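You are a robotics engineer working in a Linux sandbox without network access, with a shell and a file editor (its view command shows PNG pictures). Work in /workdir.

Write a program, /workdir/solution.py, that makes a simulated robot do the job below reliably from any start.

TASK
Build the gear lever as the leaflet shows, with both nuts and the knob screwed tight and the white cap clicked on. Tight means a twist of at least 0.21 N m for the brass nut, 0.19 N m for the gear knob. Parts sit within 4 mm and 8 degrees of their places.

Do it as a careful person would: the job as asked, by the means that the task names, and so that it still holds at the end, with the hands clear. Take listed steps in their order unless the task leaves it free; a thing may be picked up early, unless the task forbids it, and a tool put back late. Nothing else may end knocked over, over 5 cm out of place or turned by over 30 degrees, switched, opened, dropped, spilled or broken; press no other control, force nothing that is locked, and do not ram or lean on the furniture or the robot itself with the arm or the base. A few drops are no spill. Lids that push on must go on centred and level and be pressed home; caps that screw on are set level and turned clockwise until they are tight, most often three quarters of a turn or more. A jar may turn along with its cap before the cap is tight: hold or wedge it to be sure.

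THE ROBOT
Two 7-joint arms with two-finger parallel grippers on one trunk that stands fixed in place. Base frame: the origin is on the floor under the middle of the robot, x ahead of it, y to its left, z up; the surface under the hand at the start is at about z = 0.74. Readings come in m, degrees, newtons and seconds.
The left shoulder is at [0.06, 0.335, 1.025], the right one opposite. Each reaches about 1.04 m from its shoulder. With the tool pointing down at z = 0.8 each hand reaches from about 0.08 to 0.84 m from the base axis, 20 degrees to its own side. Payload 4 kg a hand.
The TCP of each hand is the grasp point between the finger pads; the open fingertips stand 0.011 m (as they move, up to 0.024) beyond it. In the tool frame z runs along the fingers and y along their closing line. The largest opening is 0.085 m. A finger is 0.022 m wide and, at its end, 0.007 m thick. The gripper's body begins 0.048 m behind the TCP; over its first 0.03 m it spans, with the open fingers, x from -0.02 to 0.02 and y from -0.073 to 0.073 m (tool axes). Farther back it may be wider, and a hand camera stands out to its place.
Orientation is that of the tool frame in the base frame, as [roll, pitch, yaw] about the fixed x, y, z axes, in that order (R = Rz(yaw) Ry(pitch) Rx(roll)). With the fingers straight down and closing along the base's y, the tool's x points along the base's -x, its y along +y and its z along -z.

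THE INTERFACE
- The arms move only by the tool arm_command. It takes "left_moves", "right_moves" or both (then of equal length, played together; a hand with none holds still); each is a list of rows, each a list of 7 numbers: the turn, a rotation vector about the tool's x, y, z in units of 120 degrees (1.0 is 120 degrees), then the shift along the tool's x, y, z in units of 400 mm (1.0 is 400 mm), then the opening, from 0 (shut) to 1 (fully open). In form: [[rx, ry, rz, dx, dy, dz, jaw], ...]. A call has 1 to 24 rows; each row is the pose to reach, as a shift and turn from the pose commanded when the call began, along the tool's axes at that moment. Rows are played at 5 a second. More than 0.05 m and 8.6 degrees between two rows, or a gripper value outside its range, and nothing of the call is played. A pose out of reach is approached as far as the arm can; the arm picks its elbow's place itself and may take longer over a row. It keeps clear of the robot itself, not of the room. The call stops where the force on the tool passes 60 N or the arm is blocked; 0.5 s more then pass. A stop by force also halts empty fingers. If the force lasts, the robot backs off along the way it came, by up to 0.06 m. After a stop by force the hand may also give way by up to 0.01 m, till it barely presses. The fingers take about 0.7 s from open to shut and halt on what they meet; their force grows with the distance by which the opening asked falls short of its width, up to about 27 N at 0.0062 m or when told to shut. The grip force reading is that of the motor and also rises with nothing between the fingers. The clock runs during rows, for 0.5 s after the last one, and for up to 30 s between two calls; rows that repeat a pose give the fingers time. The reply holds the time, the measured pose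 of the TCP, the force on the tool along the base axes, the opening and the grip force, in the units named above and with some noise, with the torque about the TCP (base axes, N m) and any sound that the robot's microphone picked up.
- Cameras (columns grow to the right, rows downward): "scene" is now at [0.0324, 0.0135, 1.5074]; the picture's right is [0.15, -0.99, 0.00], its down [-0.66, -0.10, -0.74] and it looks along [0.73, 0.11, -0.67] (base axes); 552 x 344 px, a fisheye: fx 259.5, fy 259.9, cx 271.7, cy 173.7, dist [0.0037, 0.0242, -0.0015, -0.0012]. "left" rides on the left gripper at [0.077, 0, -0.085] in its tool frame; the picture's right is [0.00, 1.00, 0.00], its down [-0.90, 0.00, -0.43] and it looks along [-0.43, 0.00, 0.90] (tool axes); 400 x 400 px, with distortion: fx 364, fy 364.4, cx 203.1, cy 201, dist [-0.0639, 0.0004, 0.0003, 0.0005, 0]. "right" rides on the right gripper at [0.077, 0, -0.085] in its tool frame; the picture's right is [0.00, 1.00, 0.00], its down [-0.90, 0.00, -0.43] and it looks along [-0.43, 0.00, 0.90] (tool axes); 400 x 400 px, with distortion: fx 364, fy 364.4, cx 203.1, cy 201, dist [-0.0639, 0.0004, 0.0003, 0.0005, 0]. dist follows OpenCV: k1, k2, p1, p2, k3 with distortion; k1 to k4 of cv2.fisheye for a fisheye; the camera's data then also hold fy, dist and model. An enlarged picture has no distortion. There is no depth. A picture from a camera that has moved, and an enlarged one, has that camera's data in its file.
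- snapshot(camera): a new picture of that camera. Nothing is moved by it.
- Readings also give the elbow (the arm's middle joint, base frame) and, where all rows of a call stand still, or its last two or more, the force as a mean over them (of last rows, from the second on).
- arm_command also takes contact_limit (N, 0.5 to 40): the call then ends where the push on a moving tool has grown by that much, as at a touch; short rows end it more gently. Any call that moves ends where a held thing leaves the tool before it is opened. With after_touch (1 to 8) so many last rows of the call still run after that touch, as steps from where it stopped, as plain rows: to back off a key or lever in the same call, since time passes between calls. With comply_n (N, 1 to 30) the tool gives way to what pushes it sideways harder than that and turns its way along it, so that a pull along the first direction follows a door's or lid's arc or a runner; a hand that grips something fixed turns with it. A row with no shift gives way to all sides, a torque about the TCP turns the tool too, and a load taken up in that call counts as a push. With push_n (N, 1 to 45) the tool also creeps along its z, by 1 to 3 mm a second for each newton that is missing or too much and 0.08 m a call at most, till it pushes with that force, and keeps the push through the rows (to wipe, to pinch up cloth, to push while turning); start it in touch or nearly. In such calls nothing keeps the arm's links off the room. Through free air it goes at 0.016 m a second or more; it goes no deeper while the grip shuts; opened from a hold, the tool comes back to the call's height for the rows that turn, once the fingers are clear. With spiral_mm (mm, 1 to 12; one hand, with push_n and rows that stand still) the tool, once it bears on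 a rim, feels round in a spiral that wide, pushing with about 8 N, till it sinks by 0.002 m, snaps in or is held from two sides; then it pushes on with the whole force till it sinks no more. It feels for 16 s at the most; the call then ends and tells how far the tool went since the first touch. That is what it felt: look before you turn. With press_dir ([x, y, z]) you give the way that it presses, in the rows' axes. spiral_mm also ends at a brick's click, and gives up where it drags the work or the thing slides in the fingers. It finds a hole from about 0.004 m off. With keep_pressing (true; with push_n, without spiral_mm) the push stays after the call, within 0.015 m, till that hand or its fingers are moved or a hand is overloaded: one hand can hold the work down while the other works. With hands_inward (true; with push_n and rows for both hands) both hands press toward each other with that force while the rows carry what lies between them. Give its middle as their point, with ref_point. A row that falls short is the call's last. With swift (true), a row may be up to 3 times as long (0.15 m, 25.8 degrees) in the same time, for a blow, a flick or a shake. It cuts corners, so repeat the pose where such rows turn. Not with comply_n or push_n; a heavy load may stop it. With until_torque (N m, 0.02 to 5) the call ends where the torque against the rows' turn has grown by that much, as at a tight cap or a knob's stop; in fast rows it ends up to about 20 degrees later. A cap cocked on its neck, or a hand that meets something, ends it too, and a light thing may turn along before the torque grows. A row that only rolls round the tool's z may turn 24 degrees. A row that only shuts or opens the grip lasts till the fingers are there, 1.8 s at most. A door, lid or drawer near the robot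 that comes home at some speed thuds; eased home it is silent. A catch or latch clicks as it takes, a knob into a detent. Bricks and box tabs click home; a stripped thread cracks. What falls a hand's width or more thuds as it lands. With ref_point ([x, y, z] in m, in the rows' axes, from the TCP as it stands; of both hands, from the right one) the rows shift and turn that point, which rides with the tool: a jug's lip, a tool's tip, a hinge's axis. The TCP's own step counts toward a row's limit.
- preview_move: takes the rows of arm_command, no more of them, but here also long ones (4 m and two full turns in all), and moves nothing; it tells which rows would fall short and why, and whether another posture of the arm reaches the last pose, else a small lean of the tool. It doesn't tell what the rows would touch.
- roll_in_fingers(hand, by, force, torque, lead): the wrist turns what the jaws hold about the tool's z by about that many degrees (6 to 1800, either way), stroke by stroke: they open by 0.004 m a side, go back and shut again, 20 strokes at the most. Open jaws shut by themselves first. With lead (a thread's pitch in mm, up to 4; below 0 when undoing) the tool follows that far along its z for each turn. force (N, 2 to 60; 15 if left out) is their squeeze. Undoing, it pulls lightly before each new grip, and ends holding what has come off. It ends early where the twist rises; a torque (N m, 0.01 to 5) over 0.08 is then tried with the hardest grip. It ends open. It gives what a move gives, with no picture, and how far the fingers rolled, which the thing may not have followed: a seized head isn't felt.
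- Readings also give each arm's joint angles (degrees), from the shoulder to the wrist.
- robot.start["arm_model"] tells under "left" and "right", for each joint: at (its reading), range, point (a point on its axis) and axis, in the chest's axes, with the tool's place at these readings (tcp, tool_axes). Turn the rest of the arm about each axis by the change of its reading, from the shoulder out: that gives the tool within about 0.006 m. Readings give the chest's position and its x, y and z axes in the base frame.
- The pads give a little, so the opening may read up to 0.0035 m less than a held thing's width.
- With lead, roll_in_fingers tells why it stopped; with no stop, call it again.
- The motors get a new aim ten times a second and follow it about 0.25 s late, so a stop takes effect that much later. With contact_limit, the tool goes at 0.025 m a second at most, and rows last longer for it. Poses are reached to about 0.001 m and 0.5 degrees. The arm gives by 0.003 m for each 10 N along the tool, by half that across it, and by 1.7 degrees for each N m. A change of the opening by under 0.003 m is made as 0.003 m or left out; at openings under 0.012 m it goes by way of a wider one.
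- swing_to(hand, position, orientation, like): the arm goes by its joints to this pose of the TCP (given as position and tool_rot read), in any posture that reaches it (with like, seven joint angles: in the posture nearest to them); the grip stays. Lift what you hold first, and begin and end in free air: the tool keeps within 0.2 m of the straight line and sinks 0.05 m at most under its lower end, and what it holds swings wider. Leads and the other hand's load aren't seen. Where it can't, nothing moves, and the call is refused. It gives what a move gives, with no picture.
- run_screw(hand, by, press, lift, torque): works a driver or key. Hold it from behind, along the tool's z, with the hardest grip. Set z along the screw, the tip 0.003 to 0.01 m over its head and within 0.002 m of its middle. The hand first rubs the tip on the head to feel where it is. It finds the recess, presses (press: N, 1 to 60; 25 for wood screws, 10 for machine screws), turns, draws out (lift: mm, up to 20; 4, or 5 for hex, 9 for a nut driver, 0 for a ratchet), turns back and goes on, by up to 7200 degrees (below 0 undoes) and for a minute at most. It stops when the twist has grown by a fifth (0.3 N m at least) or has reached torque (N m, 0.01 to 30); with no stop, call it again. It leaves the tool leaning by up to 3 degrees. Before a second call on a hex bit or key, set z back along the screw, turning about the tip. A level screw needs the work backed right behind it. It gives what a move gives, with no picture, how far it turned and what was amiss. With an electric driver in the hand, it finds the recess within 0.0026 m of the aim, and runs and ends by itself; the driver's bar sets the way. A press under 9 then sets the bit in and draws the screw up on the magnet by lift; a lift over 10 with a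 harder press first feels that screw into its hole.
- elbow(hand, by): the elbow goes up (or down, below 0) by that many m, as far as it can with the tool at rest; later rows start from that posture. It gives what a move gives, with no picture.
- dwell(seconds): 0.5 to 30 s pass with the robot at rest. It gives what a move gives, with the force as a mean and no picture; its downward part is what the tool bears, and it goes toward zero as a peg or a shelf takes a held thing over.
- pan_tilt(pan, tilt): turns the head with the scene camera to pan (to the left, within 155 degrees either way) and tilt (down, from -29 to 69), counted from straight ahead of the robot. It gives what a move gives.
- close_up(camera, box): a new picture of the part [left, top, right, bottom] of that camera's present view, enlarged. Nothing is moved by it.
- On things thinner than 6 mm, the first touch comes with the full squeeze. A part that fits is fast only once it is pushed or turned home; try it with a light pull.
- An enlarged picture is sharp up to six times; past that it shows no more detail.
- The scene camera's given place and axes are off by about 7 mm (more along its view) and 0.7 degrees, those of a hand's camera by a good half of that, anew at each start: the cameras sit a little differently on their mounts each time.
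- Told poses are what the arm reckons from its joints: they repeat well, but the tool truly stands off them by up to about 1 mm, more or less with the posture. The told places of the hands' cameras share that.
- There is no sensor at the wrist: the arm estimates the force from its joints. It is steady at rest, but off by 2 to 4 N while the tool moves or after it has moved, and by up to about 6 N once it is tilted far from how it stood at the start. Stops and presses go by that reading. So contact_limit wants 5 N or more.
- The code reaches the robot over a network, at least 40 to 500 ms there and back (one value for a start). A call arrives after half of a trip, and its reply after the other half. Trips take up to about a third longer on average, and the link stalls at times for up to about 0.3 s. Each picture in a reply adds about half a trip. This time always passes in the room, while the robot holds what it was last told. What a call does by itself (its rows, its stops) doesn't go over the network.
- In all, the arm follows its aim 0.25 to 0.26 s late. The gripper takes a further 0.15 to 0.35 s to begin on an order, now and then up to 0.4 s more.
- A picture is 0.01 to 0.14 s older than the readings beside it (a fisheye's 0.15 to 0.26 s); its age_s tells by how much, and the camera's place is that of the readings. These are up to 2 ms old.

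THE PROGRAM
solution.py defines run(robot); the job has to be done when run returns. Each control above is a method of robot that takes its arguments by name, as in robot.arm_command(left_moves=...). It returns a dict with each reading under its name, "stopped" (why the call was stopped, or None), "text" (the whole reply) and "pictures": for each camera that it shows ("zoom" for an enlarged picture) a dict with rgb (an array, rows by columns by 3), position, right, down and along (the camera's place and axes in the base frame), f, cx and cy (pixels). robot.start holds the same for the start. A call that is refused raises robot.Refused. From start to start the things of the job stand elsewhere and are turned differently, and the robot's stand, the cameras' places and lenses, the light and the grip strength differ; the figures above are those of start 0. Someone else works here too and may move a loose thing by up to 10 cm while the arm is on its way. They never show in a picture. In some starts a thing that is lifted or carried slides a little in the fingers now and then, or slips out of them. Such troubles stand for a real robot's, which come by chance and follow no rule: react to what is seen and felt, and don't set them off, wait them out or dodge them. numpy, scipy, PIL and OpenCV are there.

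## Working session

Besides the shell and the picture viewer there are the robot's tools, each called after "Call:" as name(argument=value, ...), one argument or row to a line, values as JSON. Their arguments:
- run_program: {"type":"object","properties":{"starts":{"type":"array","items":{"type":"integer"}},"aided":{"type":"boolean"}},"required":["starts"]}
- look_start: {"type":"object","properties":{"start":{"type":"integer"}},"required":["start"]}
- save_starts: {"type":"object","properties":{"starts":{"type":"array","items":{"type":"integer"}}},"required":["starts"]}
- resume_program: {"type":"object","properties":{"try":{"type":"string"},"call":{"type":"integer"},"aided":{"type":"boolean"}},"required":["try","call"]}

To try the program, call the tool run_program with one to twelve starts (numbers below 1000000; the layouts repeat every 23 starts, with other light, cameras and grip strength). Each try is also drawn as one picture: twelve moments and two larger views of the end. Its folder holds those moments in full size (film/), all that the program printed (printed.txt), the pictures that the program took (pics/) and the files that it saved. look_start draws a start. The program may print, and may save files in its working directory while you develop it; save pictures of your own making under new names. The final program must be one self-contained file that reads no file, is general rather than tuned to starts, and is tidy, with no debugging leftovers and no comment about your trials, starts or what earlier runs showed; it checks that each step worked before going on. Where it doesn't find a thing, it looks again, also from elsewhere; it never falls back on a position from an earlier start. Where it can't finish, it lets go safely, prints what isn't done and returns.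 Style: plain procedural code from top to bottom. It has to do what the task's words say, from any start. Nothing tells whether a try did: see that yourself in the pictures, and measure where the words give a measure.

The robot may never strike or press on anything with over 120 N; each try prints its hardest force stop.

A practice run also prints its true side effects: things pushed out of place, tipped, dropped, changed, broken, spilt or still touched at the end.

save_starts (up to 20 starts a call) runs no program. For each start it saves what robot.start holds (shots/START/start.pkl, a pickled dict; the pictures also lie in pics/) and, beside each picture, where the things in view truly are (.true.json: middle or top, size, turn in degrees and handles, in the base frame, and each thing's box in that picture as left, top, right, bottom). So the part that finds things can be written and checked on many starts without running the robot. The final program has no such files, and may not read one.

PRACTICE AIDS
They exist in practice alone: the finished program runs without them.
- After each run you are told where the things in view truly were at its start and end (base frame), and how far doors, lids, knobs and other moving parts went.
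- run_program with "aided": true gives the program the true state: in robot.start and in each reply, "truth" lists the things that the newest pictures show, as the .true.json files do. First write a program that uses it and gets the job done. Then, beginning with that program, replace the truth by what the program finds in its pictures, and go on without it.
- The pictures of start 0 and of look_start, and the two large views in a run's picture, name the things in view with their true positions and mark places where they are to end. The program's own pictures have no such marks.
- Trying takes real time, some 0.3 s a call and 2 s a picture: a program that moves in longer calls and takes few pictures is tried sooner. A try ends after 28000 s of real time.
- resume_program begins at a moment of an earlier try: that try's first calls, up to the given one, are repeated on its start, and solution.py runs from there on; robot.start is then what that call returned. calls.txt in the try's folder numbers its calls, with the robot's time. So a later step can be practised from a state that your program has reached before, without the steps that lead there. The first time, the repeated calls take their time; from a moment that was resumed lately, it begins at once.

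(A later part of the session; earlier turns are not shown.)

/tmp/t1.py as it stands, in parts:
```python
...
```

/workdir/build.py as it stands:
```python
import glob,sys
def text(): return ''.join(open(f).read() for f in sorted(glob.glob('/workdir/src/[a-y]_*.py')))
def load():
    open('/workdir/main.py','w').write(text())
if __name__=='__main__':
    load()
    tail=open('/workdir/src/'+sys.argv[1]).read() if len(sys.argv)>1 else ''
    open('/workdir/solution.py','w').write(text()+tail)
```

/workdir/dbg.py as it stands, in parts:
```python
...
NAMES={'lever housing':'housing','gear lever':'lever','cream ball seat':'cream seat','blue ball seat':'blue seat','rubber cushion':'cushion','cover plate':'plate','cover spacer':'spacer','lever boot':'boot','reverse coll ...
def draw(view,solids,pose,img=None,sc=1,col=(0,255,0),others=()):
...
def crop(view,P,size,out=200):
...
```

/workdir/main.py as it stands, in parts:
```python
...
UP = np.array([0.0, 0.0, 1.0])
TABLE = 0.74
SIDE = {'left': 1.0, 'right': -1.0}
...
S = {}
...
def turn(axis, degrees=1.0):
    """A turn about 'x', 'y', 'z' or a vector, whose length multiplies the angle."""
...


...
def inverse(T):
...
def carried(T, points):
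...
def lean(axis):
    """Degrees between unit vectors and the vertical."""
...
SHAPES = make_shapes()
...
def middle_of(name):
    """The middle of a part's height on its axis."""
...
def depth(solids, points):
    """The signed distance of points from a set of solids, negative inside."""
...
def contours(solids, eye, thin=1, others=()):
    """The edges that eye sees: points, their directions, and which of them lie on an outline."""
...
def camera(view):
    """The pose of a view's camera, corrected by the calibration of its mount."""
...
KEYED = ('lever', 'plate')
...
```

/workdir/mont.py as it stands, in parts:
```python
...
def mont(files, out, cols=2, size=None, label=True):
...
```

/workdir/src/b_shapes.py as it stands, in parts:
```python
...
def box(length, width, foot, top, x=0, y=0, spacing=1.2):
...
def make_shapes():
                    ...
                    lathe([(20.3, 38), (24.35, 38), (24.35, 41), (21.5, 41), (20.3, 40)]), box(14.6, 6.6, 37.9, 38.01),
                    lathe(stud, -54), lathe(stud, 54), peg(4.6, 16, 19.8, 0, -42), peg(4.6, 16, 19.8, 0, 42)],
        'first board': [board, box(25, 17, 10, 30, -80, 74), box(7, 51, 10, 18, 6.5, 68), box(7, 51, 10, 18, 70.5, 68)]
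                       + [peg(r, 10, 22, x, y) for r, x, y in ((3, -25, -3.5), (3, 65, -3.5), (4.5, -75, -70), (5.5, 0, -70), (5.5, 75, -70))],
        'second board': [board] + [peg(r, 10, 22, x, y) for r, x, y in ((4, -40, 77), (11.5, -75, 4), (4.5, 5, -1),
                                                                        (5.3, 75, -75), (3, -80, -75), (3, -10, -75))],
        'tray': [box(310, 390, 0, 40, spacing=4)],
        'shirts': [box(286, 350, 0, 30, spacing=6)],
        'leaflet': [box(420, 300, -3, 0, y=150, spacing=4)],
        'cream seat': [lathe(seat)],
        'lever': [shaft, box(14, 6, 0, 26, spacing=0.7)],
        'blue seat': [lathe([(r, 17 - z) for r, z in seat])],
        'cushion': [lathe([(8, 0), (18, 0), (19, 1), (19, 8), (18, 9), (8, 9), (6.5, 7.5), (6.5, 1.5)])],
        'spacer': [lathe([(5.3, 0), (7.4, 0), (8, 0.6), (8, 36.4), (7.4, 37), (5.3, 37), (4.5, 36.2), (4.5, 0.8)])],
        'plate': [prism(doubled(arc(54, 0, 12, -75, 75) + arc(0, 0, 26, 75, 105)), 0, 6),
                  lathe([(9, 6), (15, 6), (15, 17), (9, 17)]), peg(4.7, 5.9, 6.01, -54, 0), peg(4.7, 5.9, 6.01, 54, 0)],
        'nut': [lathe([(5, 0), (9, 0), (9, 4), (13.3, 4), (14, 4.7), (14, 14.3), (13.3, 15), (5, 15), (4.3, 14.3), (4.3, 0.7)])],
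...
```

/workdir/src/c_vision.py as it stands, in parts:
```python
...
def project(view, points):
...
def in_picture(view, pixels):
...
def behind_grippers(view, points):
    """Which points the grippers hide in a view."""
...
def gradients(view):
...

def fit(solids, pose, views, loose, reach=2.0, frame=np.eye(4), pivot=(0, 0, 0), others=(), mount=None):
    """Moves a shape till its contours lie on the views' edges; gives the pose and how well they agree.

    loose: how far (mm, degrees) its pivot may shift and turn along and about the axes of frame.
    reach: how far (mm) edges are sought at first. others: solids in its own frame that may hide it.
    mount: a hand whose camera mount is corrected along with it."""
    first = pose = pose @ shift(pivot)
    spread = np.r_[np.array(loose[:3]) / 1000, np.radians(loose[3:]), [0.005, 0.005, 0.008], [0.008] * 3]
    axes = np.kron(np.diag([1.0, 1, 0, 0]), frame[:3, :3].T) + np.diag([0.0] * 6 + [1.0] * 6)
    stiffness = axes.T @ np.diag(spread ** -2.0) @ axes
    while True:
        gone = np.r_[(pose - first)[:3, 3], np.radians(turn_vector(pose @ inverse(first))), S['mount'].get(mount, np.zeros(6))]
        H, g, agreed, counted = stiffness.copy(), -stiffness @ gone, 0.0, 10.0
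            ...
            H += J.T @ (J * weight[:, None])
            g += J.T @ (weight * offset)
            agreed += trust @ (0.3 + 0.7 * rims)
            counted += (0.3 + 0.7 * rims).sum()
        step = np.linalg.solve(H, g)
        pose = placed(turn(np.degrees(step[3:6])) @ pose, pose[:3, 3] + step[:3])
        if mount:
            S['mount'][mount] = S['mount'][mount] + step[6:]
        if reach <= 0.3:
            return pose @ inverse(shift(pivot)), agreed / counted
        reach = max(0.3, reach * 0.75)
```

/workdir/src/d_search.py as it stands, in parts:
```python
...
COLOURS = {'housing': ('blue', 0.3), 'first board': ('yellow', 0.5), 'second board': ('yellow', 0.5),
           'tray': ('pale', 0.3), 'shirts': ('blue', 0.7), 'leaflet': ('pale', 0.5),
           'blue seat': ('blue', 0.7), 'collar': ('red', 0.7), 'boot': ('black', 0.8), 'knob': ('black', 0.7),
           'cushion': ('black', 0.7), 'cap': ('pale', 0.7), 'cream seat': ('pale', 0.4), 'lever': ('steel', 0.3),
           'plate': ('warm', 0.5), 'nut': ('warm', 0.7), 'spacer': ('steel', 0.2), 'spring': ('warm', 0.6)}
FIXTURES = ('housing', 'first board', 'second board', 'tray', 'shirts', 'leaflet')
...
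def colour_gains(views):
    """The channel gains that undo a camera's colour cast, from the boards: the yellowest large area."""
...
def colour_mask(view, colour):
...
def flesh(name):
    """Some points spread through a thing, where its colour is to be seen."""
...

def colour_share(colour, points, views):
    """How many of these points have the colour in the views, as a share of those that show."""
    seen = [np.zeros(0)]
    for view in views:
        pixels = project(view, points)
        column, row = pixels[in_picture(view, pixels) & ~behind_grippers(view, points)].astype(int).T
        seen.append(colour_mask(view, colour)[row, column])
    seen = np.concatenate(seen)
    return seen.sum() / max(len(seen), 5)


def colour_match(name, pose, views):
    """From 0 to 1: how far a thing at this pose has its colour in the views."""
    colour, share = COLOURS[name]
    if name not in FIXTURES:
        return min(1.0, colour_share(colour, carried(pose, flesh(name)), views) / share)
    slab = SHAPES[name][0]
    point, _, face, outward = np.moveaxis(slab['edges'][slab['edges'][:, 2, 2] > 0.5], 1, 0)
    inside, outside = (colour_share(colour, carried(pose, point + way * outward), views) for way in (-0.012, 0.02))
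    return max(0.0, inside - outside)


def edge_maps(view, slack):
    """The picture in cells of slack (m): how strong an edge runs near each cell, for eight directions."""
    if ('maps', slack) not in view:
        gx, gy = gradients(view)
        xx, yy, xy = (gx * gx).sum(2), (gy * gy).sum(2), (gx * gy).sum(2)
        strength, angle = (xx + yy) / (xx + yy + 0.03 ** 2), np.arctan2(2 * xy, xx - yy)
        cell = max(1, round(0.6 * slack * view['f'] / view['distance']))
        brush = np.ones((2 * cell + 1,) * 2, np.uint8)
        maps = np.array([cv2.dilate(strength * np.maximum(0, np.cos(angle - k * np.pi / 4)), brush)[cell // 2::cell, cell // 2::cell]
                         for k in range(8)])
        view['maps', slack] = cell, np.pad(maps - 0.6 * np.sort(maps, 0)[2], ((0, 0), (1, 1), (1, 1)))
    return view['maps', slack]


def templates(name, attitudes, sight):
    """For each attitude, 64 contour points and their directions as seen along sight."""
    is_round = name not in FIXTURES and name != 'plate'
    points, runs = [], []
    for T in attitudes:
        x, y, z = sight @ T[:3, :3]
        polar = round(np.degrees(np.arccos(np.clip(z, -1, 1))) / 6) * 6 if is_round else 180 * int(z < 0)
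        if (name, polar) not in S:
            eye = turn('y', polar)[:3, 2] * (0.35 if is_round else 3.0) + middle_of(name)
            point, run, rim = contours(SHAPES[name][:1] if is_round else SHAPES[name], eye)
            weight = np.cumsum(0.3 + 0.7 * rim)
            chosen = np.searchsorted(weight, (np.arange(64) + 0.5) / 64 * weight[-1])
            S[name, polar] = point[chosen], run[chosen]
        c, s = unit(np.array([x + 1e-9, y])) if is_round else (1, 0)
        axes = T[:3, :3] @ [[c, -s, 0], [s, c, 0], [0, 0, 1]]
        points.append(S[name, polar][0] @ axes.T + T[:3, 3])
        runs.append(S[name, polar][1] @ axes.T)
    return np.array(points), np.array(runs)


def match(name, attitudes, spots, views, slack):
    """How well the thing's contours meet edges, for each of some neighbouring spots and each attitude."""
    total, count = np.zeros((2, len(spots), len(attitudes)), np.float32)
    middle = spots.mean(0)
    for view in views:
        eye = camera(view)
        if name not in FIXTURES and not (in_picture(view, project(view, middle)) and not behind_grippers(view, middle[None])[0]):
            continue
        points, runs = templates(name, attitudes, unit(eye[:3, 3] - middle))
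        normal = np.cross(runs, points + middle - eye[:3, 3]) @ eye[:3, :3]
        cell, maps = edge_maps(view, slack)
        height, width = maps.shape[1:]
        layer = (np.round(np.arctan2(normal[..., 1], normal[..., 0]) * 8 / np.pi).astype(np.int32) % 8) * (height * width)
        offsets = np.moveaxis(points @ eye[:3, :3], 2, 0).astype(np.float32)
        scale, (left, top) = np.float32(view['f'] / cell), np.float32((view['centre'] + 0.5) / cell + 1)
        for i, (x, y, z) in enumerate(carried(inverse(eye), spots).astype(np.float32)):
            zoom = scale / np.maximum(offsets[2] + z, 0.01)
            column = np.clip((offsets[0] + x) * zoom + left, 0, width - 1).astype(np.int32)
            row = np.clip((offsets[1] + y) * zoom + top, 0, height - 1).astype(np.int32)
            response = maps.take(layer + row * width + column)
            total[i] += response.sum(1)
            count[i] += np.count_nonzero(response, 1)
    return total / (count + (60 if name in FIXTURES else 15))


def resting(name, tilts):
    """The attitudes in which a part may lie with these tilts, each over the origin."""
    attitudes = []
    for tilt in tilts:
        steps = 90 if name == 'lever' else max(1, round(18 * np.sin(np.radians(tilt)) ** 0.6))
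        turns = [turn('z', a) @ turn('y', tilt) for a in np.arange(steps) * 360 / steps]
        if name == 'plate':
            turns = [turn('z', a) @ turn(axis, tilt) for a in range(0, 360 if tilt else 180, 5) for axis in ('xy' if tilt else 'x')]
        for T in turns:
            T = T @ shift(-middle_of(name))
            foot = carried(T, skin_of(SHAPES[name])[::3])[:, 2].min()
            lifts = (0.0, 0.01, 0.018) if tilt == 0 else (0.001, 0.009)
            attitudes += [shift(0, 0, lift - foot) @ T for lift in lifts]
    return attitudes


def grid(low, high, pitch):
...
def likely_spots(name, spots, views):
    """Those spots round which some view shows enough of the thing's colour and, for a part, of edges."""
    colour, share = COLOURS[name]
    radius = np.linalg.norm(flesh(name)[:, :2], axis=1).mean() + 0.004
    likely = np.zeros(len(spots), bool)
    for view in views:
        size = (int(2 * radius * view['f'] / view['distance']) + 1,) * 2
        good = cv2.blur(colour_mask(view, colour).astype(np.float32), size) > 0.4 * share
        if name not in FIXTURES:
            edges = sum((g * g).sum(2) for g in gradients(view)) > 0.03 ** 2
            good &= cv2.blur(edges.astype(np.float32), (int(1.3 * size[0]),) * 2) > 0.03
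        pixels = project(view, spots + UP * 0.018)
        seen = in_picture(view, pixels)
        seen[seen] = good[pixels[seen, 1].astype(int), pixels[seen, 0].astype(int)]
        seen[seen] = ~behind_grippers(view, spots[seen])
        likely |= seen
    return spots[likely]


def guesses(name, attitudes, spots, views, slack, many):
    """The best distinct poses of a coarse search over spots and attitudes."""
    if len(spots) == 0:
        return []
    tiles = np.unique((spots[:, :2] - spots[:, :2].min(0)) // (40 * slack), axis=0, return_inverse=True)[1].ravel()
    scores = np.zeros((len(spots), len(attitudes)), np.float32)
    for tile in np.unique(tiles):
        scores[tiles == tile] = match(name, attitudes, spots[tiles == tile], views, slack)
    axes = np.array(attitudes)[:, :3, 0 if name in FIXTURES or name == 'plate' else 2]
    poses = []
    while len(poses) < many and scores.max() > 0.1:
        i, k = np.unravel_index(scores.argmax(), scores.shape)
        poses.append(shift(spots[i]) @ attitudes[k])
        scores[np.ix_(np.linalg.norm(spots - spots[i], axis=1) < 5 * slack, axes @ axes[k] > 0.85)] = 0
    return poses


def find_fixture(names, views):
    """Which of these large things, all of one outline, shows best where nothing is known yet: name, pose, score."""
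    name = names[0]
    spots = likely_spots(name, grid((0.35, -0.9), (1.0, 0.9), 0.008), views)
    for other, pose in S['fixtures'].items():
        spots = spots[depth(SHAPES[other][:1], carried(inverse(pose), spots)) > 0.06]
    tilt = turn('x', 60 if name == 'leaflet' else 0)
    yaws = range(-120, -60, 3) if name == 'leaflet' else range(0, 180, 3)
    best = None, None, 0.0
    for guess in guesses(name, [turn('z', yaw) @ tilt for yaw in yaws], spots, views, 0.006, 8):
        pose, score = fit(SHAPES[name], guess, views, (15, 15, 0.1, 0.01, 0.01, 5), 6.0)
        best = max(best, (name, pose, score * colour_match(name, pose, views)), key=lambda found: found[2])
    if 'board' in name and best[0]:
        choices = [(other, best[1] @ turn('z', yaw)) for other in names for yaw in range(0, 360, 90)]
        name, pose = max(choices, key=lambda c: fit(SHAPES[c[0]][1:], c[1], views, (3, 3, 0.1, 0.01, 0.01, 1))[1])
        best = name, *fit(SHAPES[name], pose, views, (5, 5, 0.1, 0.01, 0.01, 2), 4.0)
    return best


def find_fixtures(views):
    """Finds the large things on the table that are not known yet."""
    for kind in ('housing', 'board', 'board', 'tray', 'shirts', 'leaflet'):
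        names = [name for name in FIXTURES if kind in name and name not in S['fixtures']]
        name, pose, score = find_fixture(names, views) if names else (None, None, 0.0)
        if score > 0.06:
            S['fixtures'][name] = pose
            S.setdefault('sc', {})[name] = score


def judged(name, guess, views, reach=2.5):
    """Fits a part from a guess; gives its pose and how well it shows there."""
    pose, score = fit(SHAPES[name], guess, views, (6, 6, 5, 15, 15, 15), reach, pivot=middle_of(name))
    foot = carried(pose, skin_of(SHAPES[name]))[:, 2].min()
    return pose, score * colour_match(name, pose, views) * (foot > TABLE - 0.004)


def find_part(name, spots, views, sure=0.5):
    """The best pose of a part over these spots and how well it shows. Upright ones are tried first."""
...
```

View /tmp/s.png

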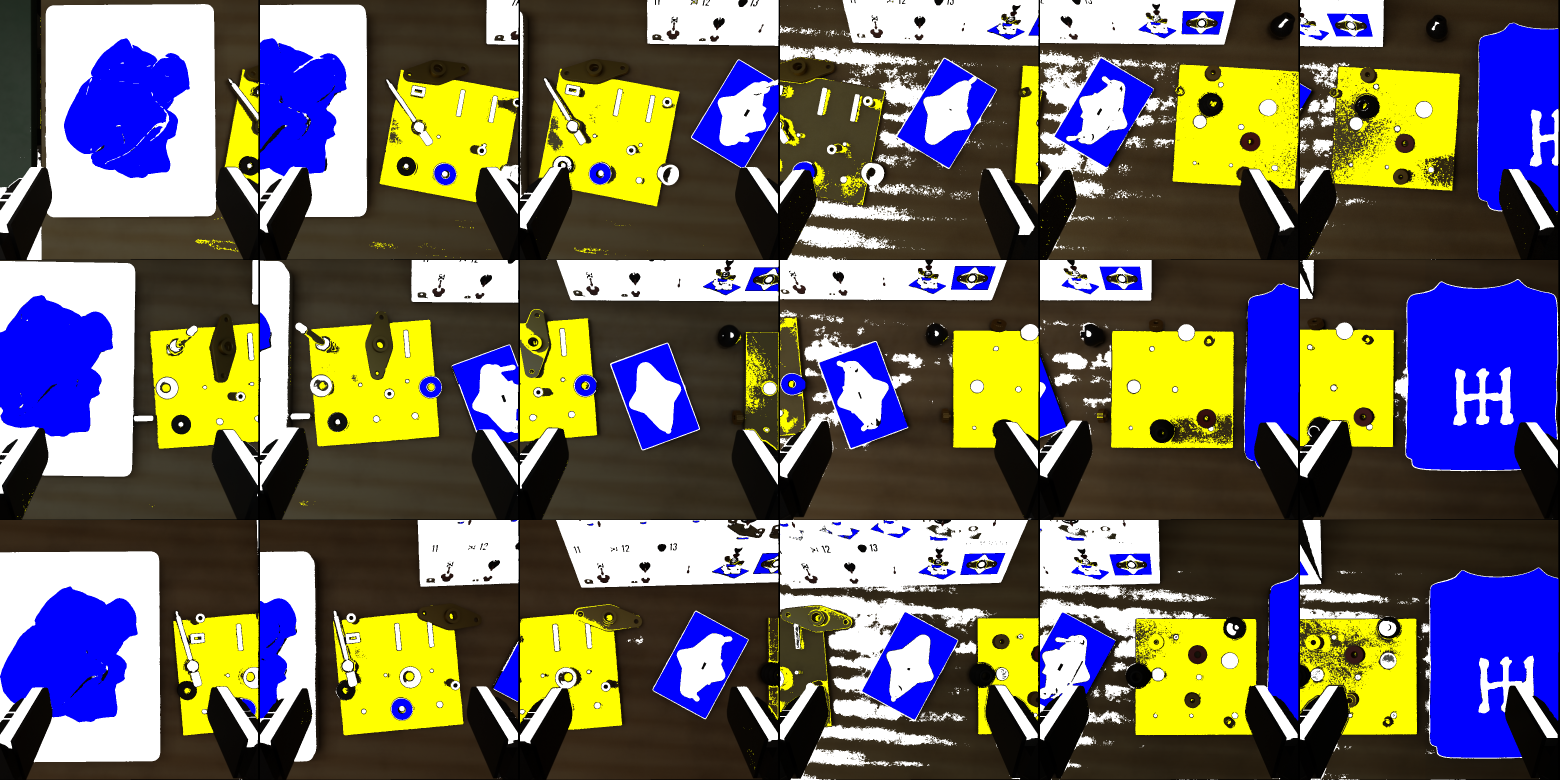

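```bash
cd /workdir; python3 - <<'E'
s=open('src/d_search.py').read()
a=s.index('def colour_share'); b=s.index('def edge_maps')
s=s[:a]+'''def colour_match(name, pose, views):
    """From 0 to 1: how far a thing at this pose has its colour in the views."""
    colour, share = COLOURS[name]
    points, seen = carried(pose, flesh(name)), [np.zeros(0)]
    for view in views:
        pixels = project(view, points)
        column, row = pixels[in_picture(view, pixels) & ~behind_grippers(view, points)].astype(int).T
        seen.append(colour_mask(view, colour)[row, column])
    seen = np.concatenate(seen)
    return min(1.0, seen.sum() / (share * max(len(seen), 5)))


def silhouette(view, colour):
    """A view that shows only the large areas of one colour."""
    mask = cv2.morphologyEx(cv2.medianBlur(colour_mask(view, colour) * np.uint8(60), 7), cv2.MORPH_OPEN, np.ones((15, 15)))
    return {key: view[key] for key in ('hand', 'f', 'centre', 'told', 'grippers', 'distance')} | {'rgb': np.dstack([mask] * 3)}


'''+s[b:]
a=s.index('def find_fixture('); b=s.index('def find_fixtures')
s=s[:a]+'''def find_fixture(names, views):
    """Which of these large things, all of one outline, shows best where nothing is known yet: name, pose, score."""
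    name, spots = names[0], grid((0.4, -0.9), (1.0, 0.9), 0.012)
    for other, pose in S['fixtures'].items():
        spots = spots[depth(SHAPES[other][:1], carried(inverse(pose), spots)) > 0.06]
    tilt = turn('x', 60 if name == 'leaflet' else 0)
    yaws = range(-120, -60, 4) if name == 'leaflet' else range(0, 180, 4)
    outlines = [silhouette(view, COLOURS[name][0]) for view in views]
    best = None, 0.0
    for guess in guesses(name, [turn('z', yaw) @ tilt for yaw in yaws], spots, outlines, 0.008, 6):
        pose, score = fit(SHAPES[name][:1], guess, outlines, (30, 30, 0.1, 0.01, 0.01, 10), 12.0, finest=1.0)
        best = max(best, (pose, score * colour_match(name, pose, views)), key=lambda found: found[1])
    pose, score = best
    if 'board' in name and score:
        choices = [(other, pose @ turn('z', yaw)) for other in names for yaw in range(0, 360, 90)]
        name, pose = max(choices, key=lambda c: fit(SHAPES[c[0]][1:], c[1], views, (3, 3, 0.1, 0.01, 0.01, 1))[1])
    return name, fit(SHAPES[name], pose, views, (5, 5, 0.1, 0.01, 0.01, 2), 3.0)[0] if score else None, score


'''+s[b:]
s=s.replace("contours(SHAPES[name][:1] if is_round else SHAPES[name], eye)","contours(SHAPES[name] if name == 'plate' else SHAPES[name][:1], eye)")
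s=s.replace("""        good = cv2.blur(colour_mask(view, colour).astype(np.float32), size) > 0.4 * share
        if name not in FIXTURES:
            edges = sum((g * g).sum(2) for g in gradients(view)) > 0.03 ** 2
            good &= cv2.blur(edges.astype(np.float32), (int(1.3 * size[0]),) * 2) > 0.03
""","""        edges = sum((g * g).sum(2) for g in gradients(view)) > 0.03 ** 2
        good = cv2.blur(colour_mask(view, colour).astype(np.float32), size) > 0.4 * share
        good &= cv2.blur(edges.astype(np.float32), (int(1.3 * size[0]),) * 2) > 0.03
""").replace("colour and, for a part, of edges","colour and of edges")
open('src/d_search.py','w').write(s)
s=open('src/c_vision.py').read()
s=s.replace("others=(), mount=None):\n    \"\"\"Moves","others=(), mount=None, finest=0.3):\n    \"\"\"Moves").replace("if reach <= 0.3:","if reach <= finest:").replace("max(0.3, reach * 0.75)","max(finest, reach * 0.75)")
s=s.replace("reach: how far (mm) edges are sought at first. others","reach, finest: how far (mm) edges are sought at first and at last. others")
open('src/c_vision.py','w').write(s)
E
export OMP_NUM_THREADS=1 OPENBLAS_NUM_THREADS=1; python3 /tmp/t1.py 0 1 2 3 4 5 > /tmp/o1 2>&1 & sleep 2; python3 /tmp/t1.py 6 7 8 9 10 11 > /tmp/o2 2>&1; wait; cat /tmp/o1 /tmp/o2
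```

```text
0 housin 0.57 e1 y180 | first  0.55 e2 y0 | second 0.54 e1 y0 | tray 0.50 e1 y180 | shirts 0.26 e6 y179 | leafle 0.41 e4 y0 13s
1 housin 0.45 e2 y180 | first  0.37 e1 y1 | second 0.58 e1 y-0 | tray 0.52 e3 y180 | shirts 0.40 e-1 y89 | leafle 0.51 e44 y0 14s
2 housin 0.36 e1 y-1 | first  0.42 e1 y1 | second 0.62 e1 y0 | tray 0.59 e1 y180 | shirts 0.19 e-1 y89 | leafle 0.70 e2 y0 13s
3 housin 0.42 e1 y179 | first  0.41 e4 y-0 | second 0.48 e0 y-0 | tray 0.46 e4 y179 | shirts 0.34 e53 y88 | leafle 0.51 e4 y-0 13s
4 housin 0.46 e1 y0 | first  0.39 e1 y-0 | second 0.55 e2 y-0 | tray 0.49 e2 y180 | shirts 0.36 e7 y179 | leafle 0.35 e11 y0 13s
5 housin 0.44 e1 y180 | first  0.52 e2 y-0 | second 0.39 e1 y0 | tray 0.33 e823 y93 | shirts 0.24 e39 y88 | leafle 0.29 e144 y1 13s
6 housin 0.31 e512 y11 | first  0.21 e1 y-0 | second 0.41 e2 y-0 | tray 0.45 e56 y90 | shirts 0.18 e106 y178 | leafle 0.42 e2 y0 13s
7 housin 0.54 e1 y-1 | first  0.53 e2 y0 | second 0.61 e1 y-0 | tray 0.54 e1 y180 | shirts None | leafle 0.46 e3 y0 13s
8 housin 0.37 e1 y180 | first  0.50 e0 y0 | second 0.32 e2 y-0 | tray 0.47 e1 y180 | shirts 0.28 e8 y178 | leafle 0.46 e2 y0 13s
9 housin 0.45 e1 y180 | first  0.51 e2 y0 | second 0.51 e1 y0 | tray 0.57 e1 y180 | shirts 0.08 e-1 y180 | leafle 0.35 e2 y-0 13s
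10 housin 0.36 e1 y181 | first  0.55 e1 y0 | second 0.53 e2 y0 | tray 0.44 e55 y90 | shirts 0.36 e51 y268 | leafle 0.39 e13 y-0 12s
11 housin 0.46 e0 y180 | first  0.48 e1 y0 | second 0.59 e2 y0 | tray 0.41 e-1 y180 | shirts 0.31 e6 y179 | leafle 0.47 e733 y-0 13s
```

```bash
cd /workdir; python3 - <<'E'
s=open('src/d_search.py').read()
a=s.index('def colour_match'); b=s.index('def silhouette')
s=s[:a]+'''def colour_share(colour, points, views):
    """How many of these points have the colour in the views, as a share of those that show."""
    seen = [np.zeros(0)]
    for view in views:
        pixels = project(view, points)
        column, row = pixels[in_picture(view, pixels) & ~behind_grippers(view, points)].astype(int).T
        seen.append(colour_mask(view, colour)[row, column])
    seen = np.concatenate(seen)
    return seen.sum() / max(len(seen), 5)


def colour_match(name, pose, views):
    """From 0 to 1: how far a thing at this pose has its colour in the views; a large one, just up to its outline."""
    colour, share = COLOURS[name]
    if name not in FIXTURES:
        return min(1.0, colour_share(colour, carried(pose, flesh(name)), views) / share)
    edges = SHAPES[name][0]['edges']
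    point, _, _, outward = np.moveaxis(edges[edges[:, 2, 2] > 0.5], 1, 0)
    inside, outside = (colour_share(colour, carried(pose, point + way * outward), views) for way in (-0.012, 0.02))
    return max(0.0, inside - outside)


'''+s[b:]
a=s.index('def find_fixture('); b=s.index('def find_fixtures')
s=s[:a]+'''def find_fixture(names, views):
    """Which of these large things, all of one outline, shows best where nothing is known yet: name, pose, score."""
    name, spots = names[0], grid((0.4, -0.9), (1.0, 0.9), 0.01)
    for other, pose in S['fixtures'].items():
        spots = spots[depth(SHAPES[other][:1], carried(inverse(pose), spots)) > 0.06]
    tilt = turn('x', 60 if name == 'leaflet' else 0)
    yaws = range(0, 180, 4) if name == 'housing' or 'board' in name else range(-110, -69, 4)
    best = None, 0.0
    for source in (views, [silhouette(view, COLOURS[name][0]) for view in views]):
        for guess in guesses(name, [turn('z', yaw) @ tilt for yaw in yaws], spots, source, 0.007, 5):
            pose, _ = fit(SHAPES[name][:1], guess, source, (30, 30, 0.1, 0.01, 0.01, 10), 10.0, finest=3.0)
            if colour_match(name, pose, views) > 0.2:
                pose, score = fit(SHAPES[name][:None if name == 'housing' else 1], pose, views, (9, 9, 0.1, 0.01, 0.01, 3), 4.0, finest=0.6)
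                best = max(best, (pose, score * colour_match(name, pose, views)), key=lambda found: found[1])
    pose, score = best
    if 'board' in name and score:
        choices = [(other, pose @ turn('z', yaw)) for other in names for yaw in range(0, 360, 90)]
        name, pose = max(choices, key=lambda c: fit(SHAPES[c[0]][1:], c[1], views, (3, 3, 0.1, 0.01, 0.01, 1))[1])
        pose, _ = fit(SHAPES[name], pose, views, (5, 5, 0.1, 0.01, 0.01, 2), 4.0)
    return name, pose, score


'''+s[b:]
s=s.replace("return total / (count + (60 if name in FIXTURES else 15))","return total / (200 if name in FIXTURES else count + 15)")
s=s.replace("scores.max() > 0.1:","scores.max() > 0.05:")
s=s.replace("'tray', 'shirts', 'leaflet'):\n        names","'tray', 'leaflet', 'shirts'):\n        names")
open('src/d_search.py','w').write(s)
E
export OMP_NUM_THREADS=1 OPENBLAS_NUM_THREADS=1; python3 /tmp/t1.py 0 1 2 3 4 5 > /tmp/o1 2>&1 & sleep 2; python3 /tmp/t1.py 6 7 8 9 10 11 > /tmp/o2 2>&1; wait; cat /tmp/o1 /tmp/o2
```

```text
0 housin 0.62 e1 y180 | first  0.45 e2 y0 | second 0.37 e1 y0 | tray 0.79 e1 y-0 | shirts 0.25 e6 y-1 | leafle 0.48 e2 y0 27s
1 housin 0.47 e1 y179 | first  0.21 e0 y1 | second 0.42 e1 y-0 | tray 0.57 e3 y0 | shirts 0.34 e-1 y-1 | leafle 0.29 e45 y0 28s
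2 housin 0.50 e1 y-1 | first  0.34 e1 y1 | second 0.40 e1 y-0 | tray 0.52 e1 y0 | shirts 0.43 e-1 y-1 | leafle 0.64 e2 y0 28s
3 housin 0.53 e1 y179 | first  0.30 e4 y-0 | second 0.37 e0 y-0 | tray 0.74 e4 y-1 | shirts 0.22 e8 y-2 | leafle 0.59 e4 y-0 27s
4 housin 0.50 e1 y0 | first  0.29 e1 y-0 | second 0.32 e2 y-0 | tray 0.64 e2 y0 | shirts 0.28 e7 y-2 | leafle 0.51 e1 y0 28s
5 housin 0.46 e1 y180 | first  0.44 e2 y-0 | second 0.33 e1 y0 | tray 0.41 e1 y-1 | shirts 0.19 e11 y2 | leafle 0.39 e9 y0 27s
6 housin 0.32 e1 y180 | first  0.23 e1 y-0 | second 0.34 e2 y-0 | tray 0.70 e1 y-0 | shirts 0.25 e8 y-2 | leafle 0.40 e2 y0 27s
7 housin 0.53 e1 y-1 | first  0.37 e2 y0 | second 0.37 e1 y-0 | tray 0.58 e1 y0 | shirts 0.35 e15 y-2 | leafle 0.49 e3 y0 28s
8 housin 0.51 e1 y180 | first  0.39 e0 y0 | second 0.29 e2 y-0 | tray 0.74 e1 y-0 | shirts 0.36 e8 y-2 | leafle 0.49 e2 y0 28s
9 housin 0.44 e1 y180 | first  0.39 e2 y0 | second 0.36 e1 y0 | tray 0.60 e1 y0 | shirts 0.28 e-1 y-0 | leafle 0.39 e3 y-0 27s
10 housin 0.41 e1 y181 | first  0.48 e1 y0 | second 0.39 e2 y0 | tray 0.62 e1 y0 | shirts 0.28 e9 y-2 | leafle 0.39 e8 y-0 28s
11 housin 0.45 e0 y180 | first  0.33 e1 y0 | second 0.43 e2 y0 | tray 0.74 e-1 y-0 | shirts 0.24 e6 y-1 | leafle 0.52 e2 y-0 28s
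```

```bash
cd /workdir; cat > /tmp/t2.py <<'E'
import sys; sys.path.insert(0,'/workdir')
from dbg import *
PARTS=['cream seat','lever','blue seat','cushion','spacer','plate','nut','boot','collar','spring','knob','cap']
for s in map(int,sys.argv[1:]):
    D=pickle.load(open(f'/workdir/survey{s}.pkl','rb')); V=D['V']; S['mount']=D['mount']
    S['gains']={h:colour_gains([v for v in V if v['hand']==h]) for h in SIDE}; S['fixtures']=pickle.load(open(f'/tmp/fix{s}.pkl','rb'))
    spots=grid((0.42,-0.65),(0.92,0.6),0.003)
    for o in ('housing','tray','shirts'): spots=spots[depth(SHAPES[o][:1],carried(inverse(S['fixtures'][o]),spots+UP*0.005))>-0.003+0*spots[:,0]]
    out=[]
    for n in PARTS:
        t0=time.time(); pose,sc=find_part(n,spots,V); ts=[t for t in D['T'] if NAMES.get(t['name'])==n]
        if pose is None: out.append(n+' None'); continue
        c=carried(pose,middle_of(n)); t=min(ts,key=lambda t:np.linalg.norm(c-t['centre']))
        out.append('%s %.2f e%.0f t%.0f/%.0f %.0fs'%(n[:5],sc,np.linalg.norm(c-t['centre'])*1000,lean(pose[:3,2]),t['tilt'],time.time()-t0))
    print(s,' | '.join(out),flush=True)
E
export OMP_NUM_THREADS=1 OPENBLAS_NUM_THREADS=1; timeout 500 python3 /tmp/t2.py 0 1 > /tmp/o1 2>&1 & sleep 2; timeout 500 python3 /tmp/t2.py 3 8 > /tmp/o2 2>&1; wait; cat /tmp/o1 /tmp/o2
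```

```text
0 cream 0.41 e430 t67/0 6s | lever 0.31 e182 t87/95 5s | blue  0.64 e5 t16/0 0s | cushi 0.68 e2 t5/0 1s | space 0.64 e1 t0/0 1s | plate 0.61 e2 t1/0 6s | nut 0.58 e2 t1/0 2s | boot 0.43 e1 t2/0 2s | colla 0.61 e2 t2/0 0s | sprin 0.33 e380 t23/0 8s | knob 0.57 e1 t134/133 2s | cap 0.61 e1 t2/0 1s
1 cream 0.49 e434 t69/25 6s | lever 0.43 e7 t96/97 5s | blue  0.56 e3 t2/0 0s | cushi 0.51 e4 t11/0 0s | space 0.51 e3 t0/0 1s | plate 0.51 e3 t17/16 18s | nut 0.58 e1 t1/0 2s | boot 0.41 e1 t1/0 1s | colla 0.69 e1 t2/0 0s | sprin 0.25 e476 t92/0 8s | knob 0.56 e1 t147/149 1s | cap 0.61 e2 t3/0 1s
3 cream 0.45 e577 t66/0 4s | lever 0.28 e101 t93/0 4s | blue  0.45 e2 t3/0 2s | cushi 0.47 e3 t6/0 2s | space 0.36 e474 t35/0 5s | plate 0.49 e14 t172/15 29s | nut 0.35 e2 t43/42 8s | boot 0.37 e2 t2/0 2s | colla 0.57 e1 t2/0 0s | sprin 0.32 e746 t94/0 7s | knob 0.44 e2 t72/66 2s | cap 0.41 e3 t17/0 3s
8 cream 0.41 e427 t67/0 7s | lever 0.45 e8 t97/92 5s | blue  0.55 e1 t3/0 0s | cushi 0.69 e2 t4/0 0s | space 0.62 e2 t0/0 1s | plate 0.49 e10 t168/10 33s | nut 0.44 e2 t5/0 10s | boot 0.27 e2 t1/0 2s | colla 0.44 e5 t4/0 1s | sprin 0.33 e663 t6/0 9s | knob 0.35 e3 t178/0 2s | cap 0.49 e2 t13/0 4s
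```

```bash
cd /workdir; cat > /tmp/t3.py <<'E'
import sys; sys.path.insert(0,'/workdir')
from dbg import *
PARTS=sys.argv[1].split(',')
rows=[]
for s in map(int,sys.argv[3:]):
    D=pickle.load(open(f'/workdir/survey{s}.pkl','rb')); V=D['V']; S['mount']=D['mount']
    S['gains']={h:colour_gains([v for v in V if v['hand']==h]) for h in SIDE}; S['fixtures']=pickle.load(open(f'/tmp/fix{s}.pkl','rb'))
    spots=grid((0.42,-0.65),(0.92,0.6),0.003)
    for o in ('housing','tray','shirts'): spots=spots[depth(SHAPES[o][:1],carried(inverse(S['fixtures'][o]),spots+UP*0.005))>-0.003]
    L=carried(inverse(S['fixtures']['leaflet']@turn('x',-60)),spots); spots=spots[(abs(L[:,0])>0.21)|(L[:,1]<0)]
    row=[]
    for n in PARTS:
        ts=[t for t in D['T'] if NAMES.get(t['name'])==n]
        d=np.min([np.linalg.norm(spots[:,:2]-t['centre'][:2],axis=1) for t in ts],0)
        dd=np.linalg.norm(spots[:,:2]-ts[-1]['centre'][:2],axis=1)
        for sp in (spots[dd<0.008],spots[d>0.03]):
            pose,sc=find_part(n,sp,V)
            c=np.array(ts[-1]['centre']) if pose is None else carried(pose,middle_of(n))
            v=min(V,key=lambda v:np.linalg.norm(camera(v)[:2,3]-c[:2])); cr=crop(v,c,0.17 if n in KEYED else 0.07,160)
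            im=cr['rgb'][:,:,::-1].copy() if pose is None else draw(cr,SHAPES[n],pose)
            cv2.putText(im,'%d %s %.2f %.2f'%(s,n[:5],sc,0 if pose is None else colour_match(n,pose,V)),(2,12),0,0.4,(0,0,255),1); row.append(im)
    rows.append(np.hstack(row))
cv2.imwrite(sys.argv[2],np.vstack(rows))
E
export OMP_NUM_THREADS=1 OPENBLAS_NUM_THREADS=1; timeout 550 python3 /tmp/t3.py "cream seat,spring,lever,spacer" /tmp/a.png 0 1 4 > /tmp/o1 2>&1 & sleep 2; timeout 550 python3 /tmp/t3.py "cream seat,spring,lever,spacer" /tmp/b.png 3 8 9 > /tmp/o2 2>&1; wait; cat /tmp/o1 /tmp/o2; python3 mont.py /tmp/s.png 1 0 /tmp/a.png /tmp/b.png
```

```text
(no output)
```

View /tmp/s.png

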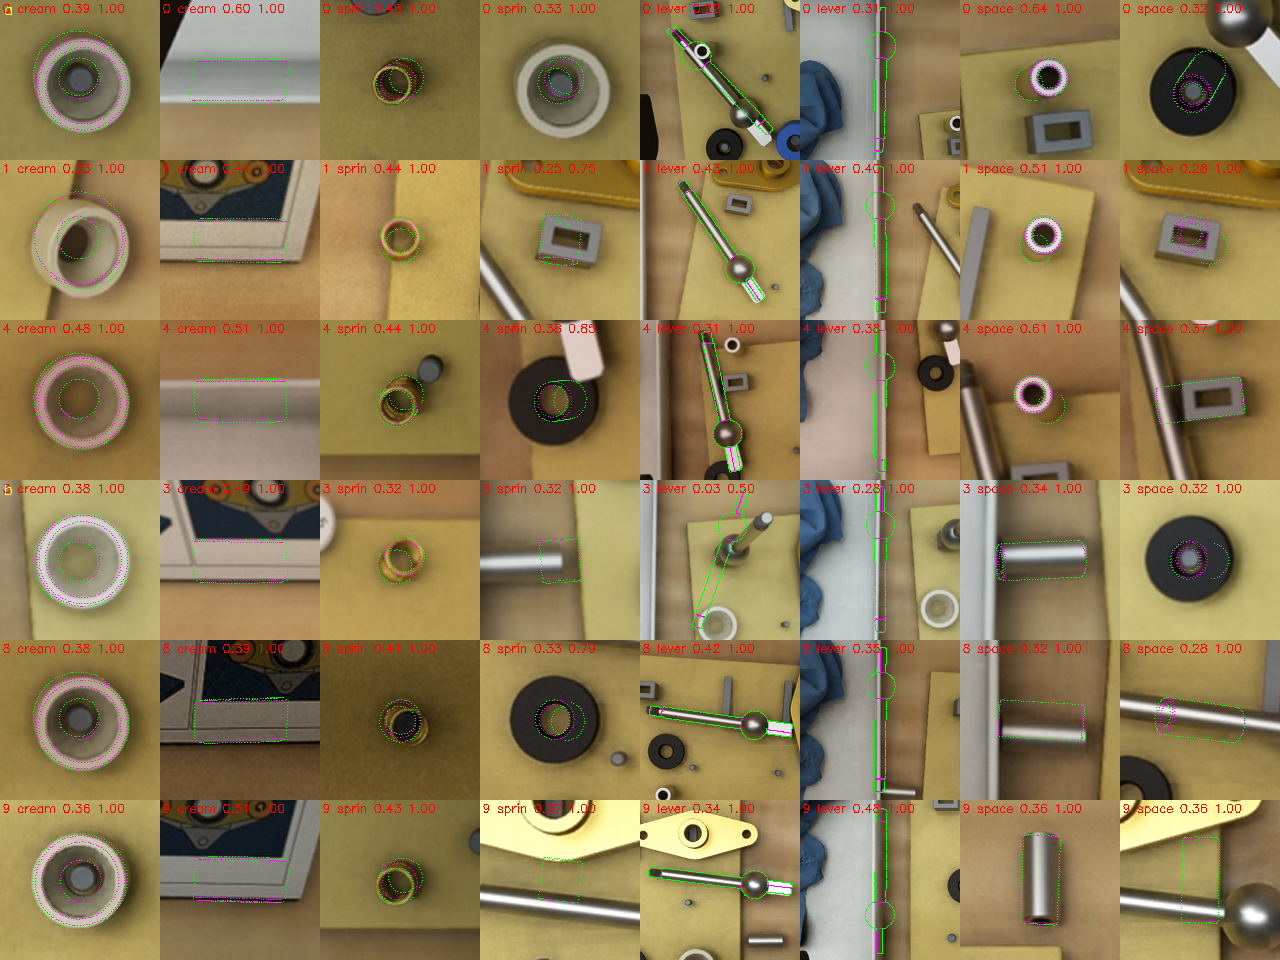

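```bash
cd /workdir; python3 - <<'E'
s=open('src/d_search.py').read()
a=s.index('def judged')
s=s[:a]+'''def sunk(name, pose, things):
    """The share of a part that would lie inside the table or these (name, pose) things."""
    points = carried(pose, flesh(name))
    inside = points[:, 2] < TABLE - 0.003
    for other, place in things:
        inside |= depth(SHAPES[other], carried(inverse(place), points)) < -0.0015
    return inside.mean()


def judged(name, guess, views, reach=2.5):
    """Fits a part from a guess; gives how well it shows and its pose."""
    solids = SHAPES[name][:1] if name == 'lever' else SHAPES[name]
    pose, score = fit(solids, guess, views, (6, 6, 5, 15, 15, 15), reach, pivot=middle_of(name))
    return score * colour_match(name, pose, views) * max(0.0, 1 - 4 * sunk(name, pose, S['fixtures'].items())), pose


def candidates(name, spots, views, many):
    """Poses over these spots at which a part may lie, each after its score, the best first."""
    spots, found = likely_spots(name, spots, views), []
    tilts = {'lever': (95,), 'plate': (17,)}.get(name, (20, 40, 65, 90, 115, 135, 155, 180))
    for attitudes in (resting(name, (0,)), resting(name, tilts)):
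        found += [judged(name, guess, views) for guess in guesses(name, attitudes, spots, views, 0.002, many)]
    return sorted(found, key=lambda candidate: -candidate[0])


def free_spots(low, high):
    """Spots of the table and the boards, between two corners."""
    spots = grid(low, high, 0.003)
    for name, pose in S['fixtures'].items():
        if 'board' not in name:
            spots = spots[depth(SHAPES[name], carried(inverse(pose), spots + UP * 0.008)) > 0.002]
    return spots


def find_parts(wanted, known, spots, views):
    """Gives each wanted name the best pose that no other part takes up: a list of (name, pose)."""
    offers = [(score, name, pose) for name in set(wanted) for score, pose in candidates(name, spots, views, 3 + 2 * wanted.count(name))]
    found = []
    for score, name, pose in sorted(offers, key=lambda offer: -offer[0]):
        apart = all(sunk(name, pose, [other]) + sunk(*other, [(name, pose)]) < 0.1 and
                    np.linalg.norm(carried(pose, middle_of(name)) - carried(other[1], middle_of(other[0]))) > 0.012 for other in known + found)
        if score > 0.12 and apart and [other for other, _ in found].count(name) < wanted.count(name):
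            found.append((name, pose))
            S['sc'][len(found)] = score
    return found
'''
s=s.replace("steps = 90 if name == 'lever' else","steps = 120 if name == 'lever' and tilt else")
s=s.replace("range(0, 360 if tilt else 180, 5) for axis in ('xy' if tilt else 'x')]","range(0, 360 if tilt else 180, 5) for axis in ('xy' if tilt else 'x')]")
s=s.replace("lifts = (0.0, 0.01, 0.018) if tilt == 0 else (0.001, 0.009)","lifts = (0.0, 0.01, 0.018) if tilt == 0 else (0.005,) if name == 'plate' else (0.001, 0.009)")
open('src/d_search.py','w').write(s)
s=open('src/b_shapes.py').read()
s=s.replace("[box(420, 300, -3, 0, y=150, spacing=4)]","[box(420, 300, -3, 0, y=150, spacing=4), box(420, 300, -100, -3, y=150, spacing=9)]")
open('src/b_shapes.py','w').write(s)
E
cat > /tmp/t2.py <<'E'
import sys; sys.path.insert(0,'/workdir')
from dbg import *
PARTS=['cream seat','lever','blue seat','cushion','spacer','spacer','plate','nut','nut','boot','collar','spring','knob','cap']
for s in map(int,sys.argv[1:]):
    D=pickle.load(open(f'/workdir/survey{s}.pkl','rb')); V=D['V']; S['mount']=D['mount']; S['sc']={}
    S['gains']={h:colour_gains([v for v in V if v['hand']==h]) for h in SIDE}; S['fixtures']=pickle.load(open(f'/tmp/fix{s}.pkl','rb'))
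    out=[]; t0=time.time(); F=find_parts(PARTS,[],free_spots((0.42,-0.7),(0.95,0.65)),V)
    for i,(n,pose) in enumerate(F):
        ts=[t for t in D['T'] if NAMES.get(t['name'])==n]
        c=carried(pose,middle_of(n)); t=min(ts,key=lambda t:np.linalg.norm(c-t['centre'])); e=np.linalg.norm(c-t['centre'])*1000
        if e>4 or abs(lean(pose[:3,2])-t['tilt'])>9 or S['sc'][i+1]<0.3: out.append('%s %.2f e%.0f t%.0f/%.0f'%(n[:5],S['sc'][i+1],e,lean(pose[:3,2]),t['tilt']))
    print(s,len(F),'%.0fs'%(time.time()-t0),' | '.join(out),flush=True)
    pickle.dump(F,open(f'/tmp/parts{s}.pkl','wb'))
E
export OMP_NUM_THREADS=1 OPENBLAS_NUM_THREADS=1; timeout 560 python3 /tmp/t2.py 0 1 2 3 4 5 > /tmp/o1 2>&1 & sleep 2; timeout 560 python3 /tmp/t2.py 6 7 8 9 10 11 > /tmp/o2 2>&1; wait; cat /tmp/o1 /tmp/o2
```

```text
0 14 55s space 0.64 e1 t180/0 | blue  0.55 e7 t3/0 | space 0.50 e5 t16/0 | sprin 0.15 e539 t13/0
1 14 54s sprin 0.58 e918 t112/0 | space 0.51 e2 t180/0 | cream 0.44 e430 t69/25 | nut 0.30 e964 t69/0 | space 0.29 e355 t2/0
2 14 49s cream 0.42 e4 t1/0 | sprin 0.42 e447 t117/0 | lever 0.23 e59 t2/95
3 14 47s nut 0.52 e502 t61/42 | cream 0.49 e554 t66/0 | cap 0.41 e3 t14/0 | space 0.34 e6 t105/90 | space 0.30 e5 t11/0
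4 13 51s cushi 0.63 e3 t175/0 | space 0.61 e2 t179/0 | space 0.61 e2 t180/0 | cap 0.45 e2 t12/0 | lever 0.33 e7 t95/96
5 13 51s cushi 0.53 e3 t10/0 | cream 0.47 e527 t70/0 | cap 0.41 e555 t7/37 | space 0.40 e2 t178/0 | lever 0.40 e7 t1/0
6 13 53s blue  0.66 e5 t2/0 | space 0.52 e2 t179/0 | colla 0.50 e4 t1/0 | cushi 0.43 e3 t174/0 | cap 0.41 e1 t12/0 | lever 0.39 e10 t95/97 | knob 0.31 e1 t138/0
7 14 56s colla 0.71 e2 t11/0 | space 0.55 e2 t180/0 | cream 0.48 e6 t4/0 | lever 0.28 e5 t93/95
8 13 56s space 0.62 e2 t180/0 | cap 0.49 e2 t13/0 | lever 0.44 e149 t1/92 | colla 0.44 e5 t4/0 | nut 0.38 e4 t2/41 | knob 0.36 e3 t178/0 | boot 0.28 e2 t1/0 | sprin 0.22 e652 t3/0
9 14 50s cream 0.52 e522 t69/0 | knob 0.42 e2 t136/0 | plate 0.37 e5 t6/0 | space 0.25 e11 t40/90 | space 0.17 e8 t82/90 | sprin 0.14 e437 t84/0
10 13 51s space 0.62 e2 t180/0
11 13 53s cushi 0.75 e2 t178/0 | space 0.63 e2 t180/0
```

```bash
cd /workdir; cat > /tmp/t4.py <<'E'
import sys; sys.path.insert(0,'/workdir')
from dbg import *
PARTS=['cream seat','lever','blue seat','cushion','spacer','spacer','plate','nut','nut','boot','collar','spring','knob','cap']
ims=[]
for s in map(int,sys.argv[1:]):
    D=pickle.load(open(f'/workdir/survey{s}.pkl','rb')); V=D['V']; S['mount']=D['mount']; F=pickle.load(open(f'/tmp/parts{s}.pkl','rb'))
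    def tile(n,c,pose,txt):
        v=min(V,key=lambda v:np.linalg.norm(camera(v)[:2,3]-c[:2])+behind_grippers(v,c[None])[0]); cr=crop(v,c,0.17 if n in KEYED else 0.07,130)
        im=cr['rgb'][:,:,::-1].copy() if pose is None else draw(cr,SHAPES[n],pose)
        cv2.putText(im,'%d %s %s'%(s,n[:5],txt),(2,12),0,0.4,(0,0,255),1); ims.append(im)
    ts=[t for t in D['T'] if NAMES.get(t['name']) in PARTS]; hit=set()
    for n,pose in F:
        c=carried(pose,middle_of(n)); t=min([t for t in ts if NAMES[t['name']]==n],key=lambda t:np.linalg.norm(c-t['centre'])); e=np.linalg.norm(c-t['centre'])*1000
        dt=abs(lean(pose[:3,2])-t['tilt'])
        if n in('spacer','cushion','spring'): dt=min(dt,abs(180-lean(pose[:3,2])-t['tilt']))
        if e<12: hit.add(id(t))
        if e>12 or dt>25: tile(n,c,pose,'false' if e>12 else 'tilt')
    for t in ts:
        if id(t) not in hit: tile(NAMES[t['name']],np.array(t['centre']),None,'miss')
print(len(ims)); mont(ims,'/tmp/s.png',10)
E
python3 /tmp/t4.py 0 1 2 3 4 5 6 7 8 9 10 11
```

```text
42
```

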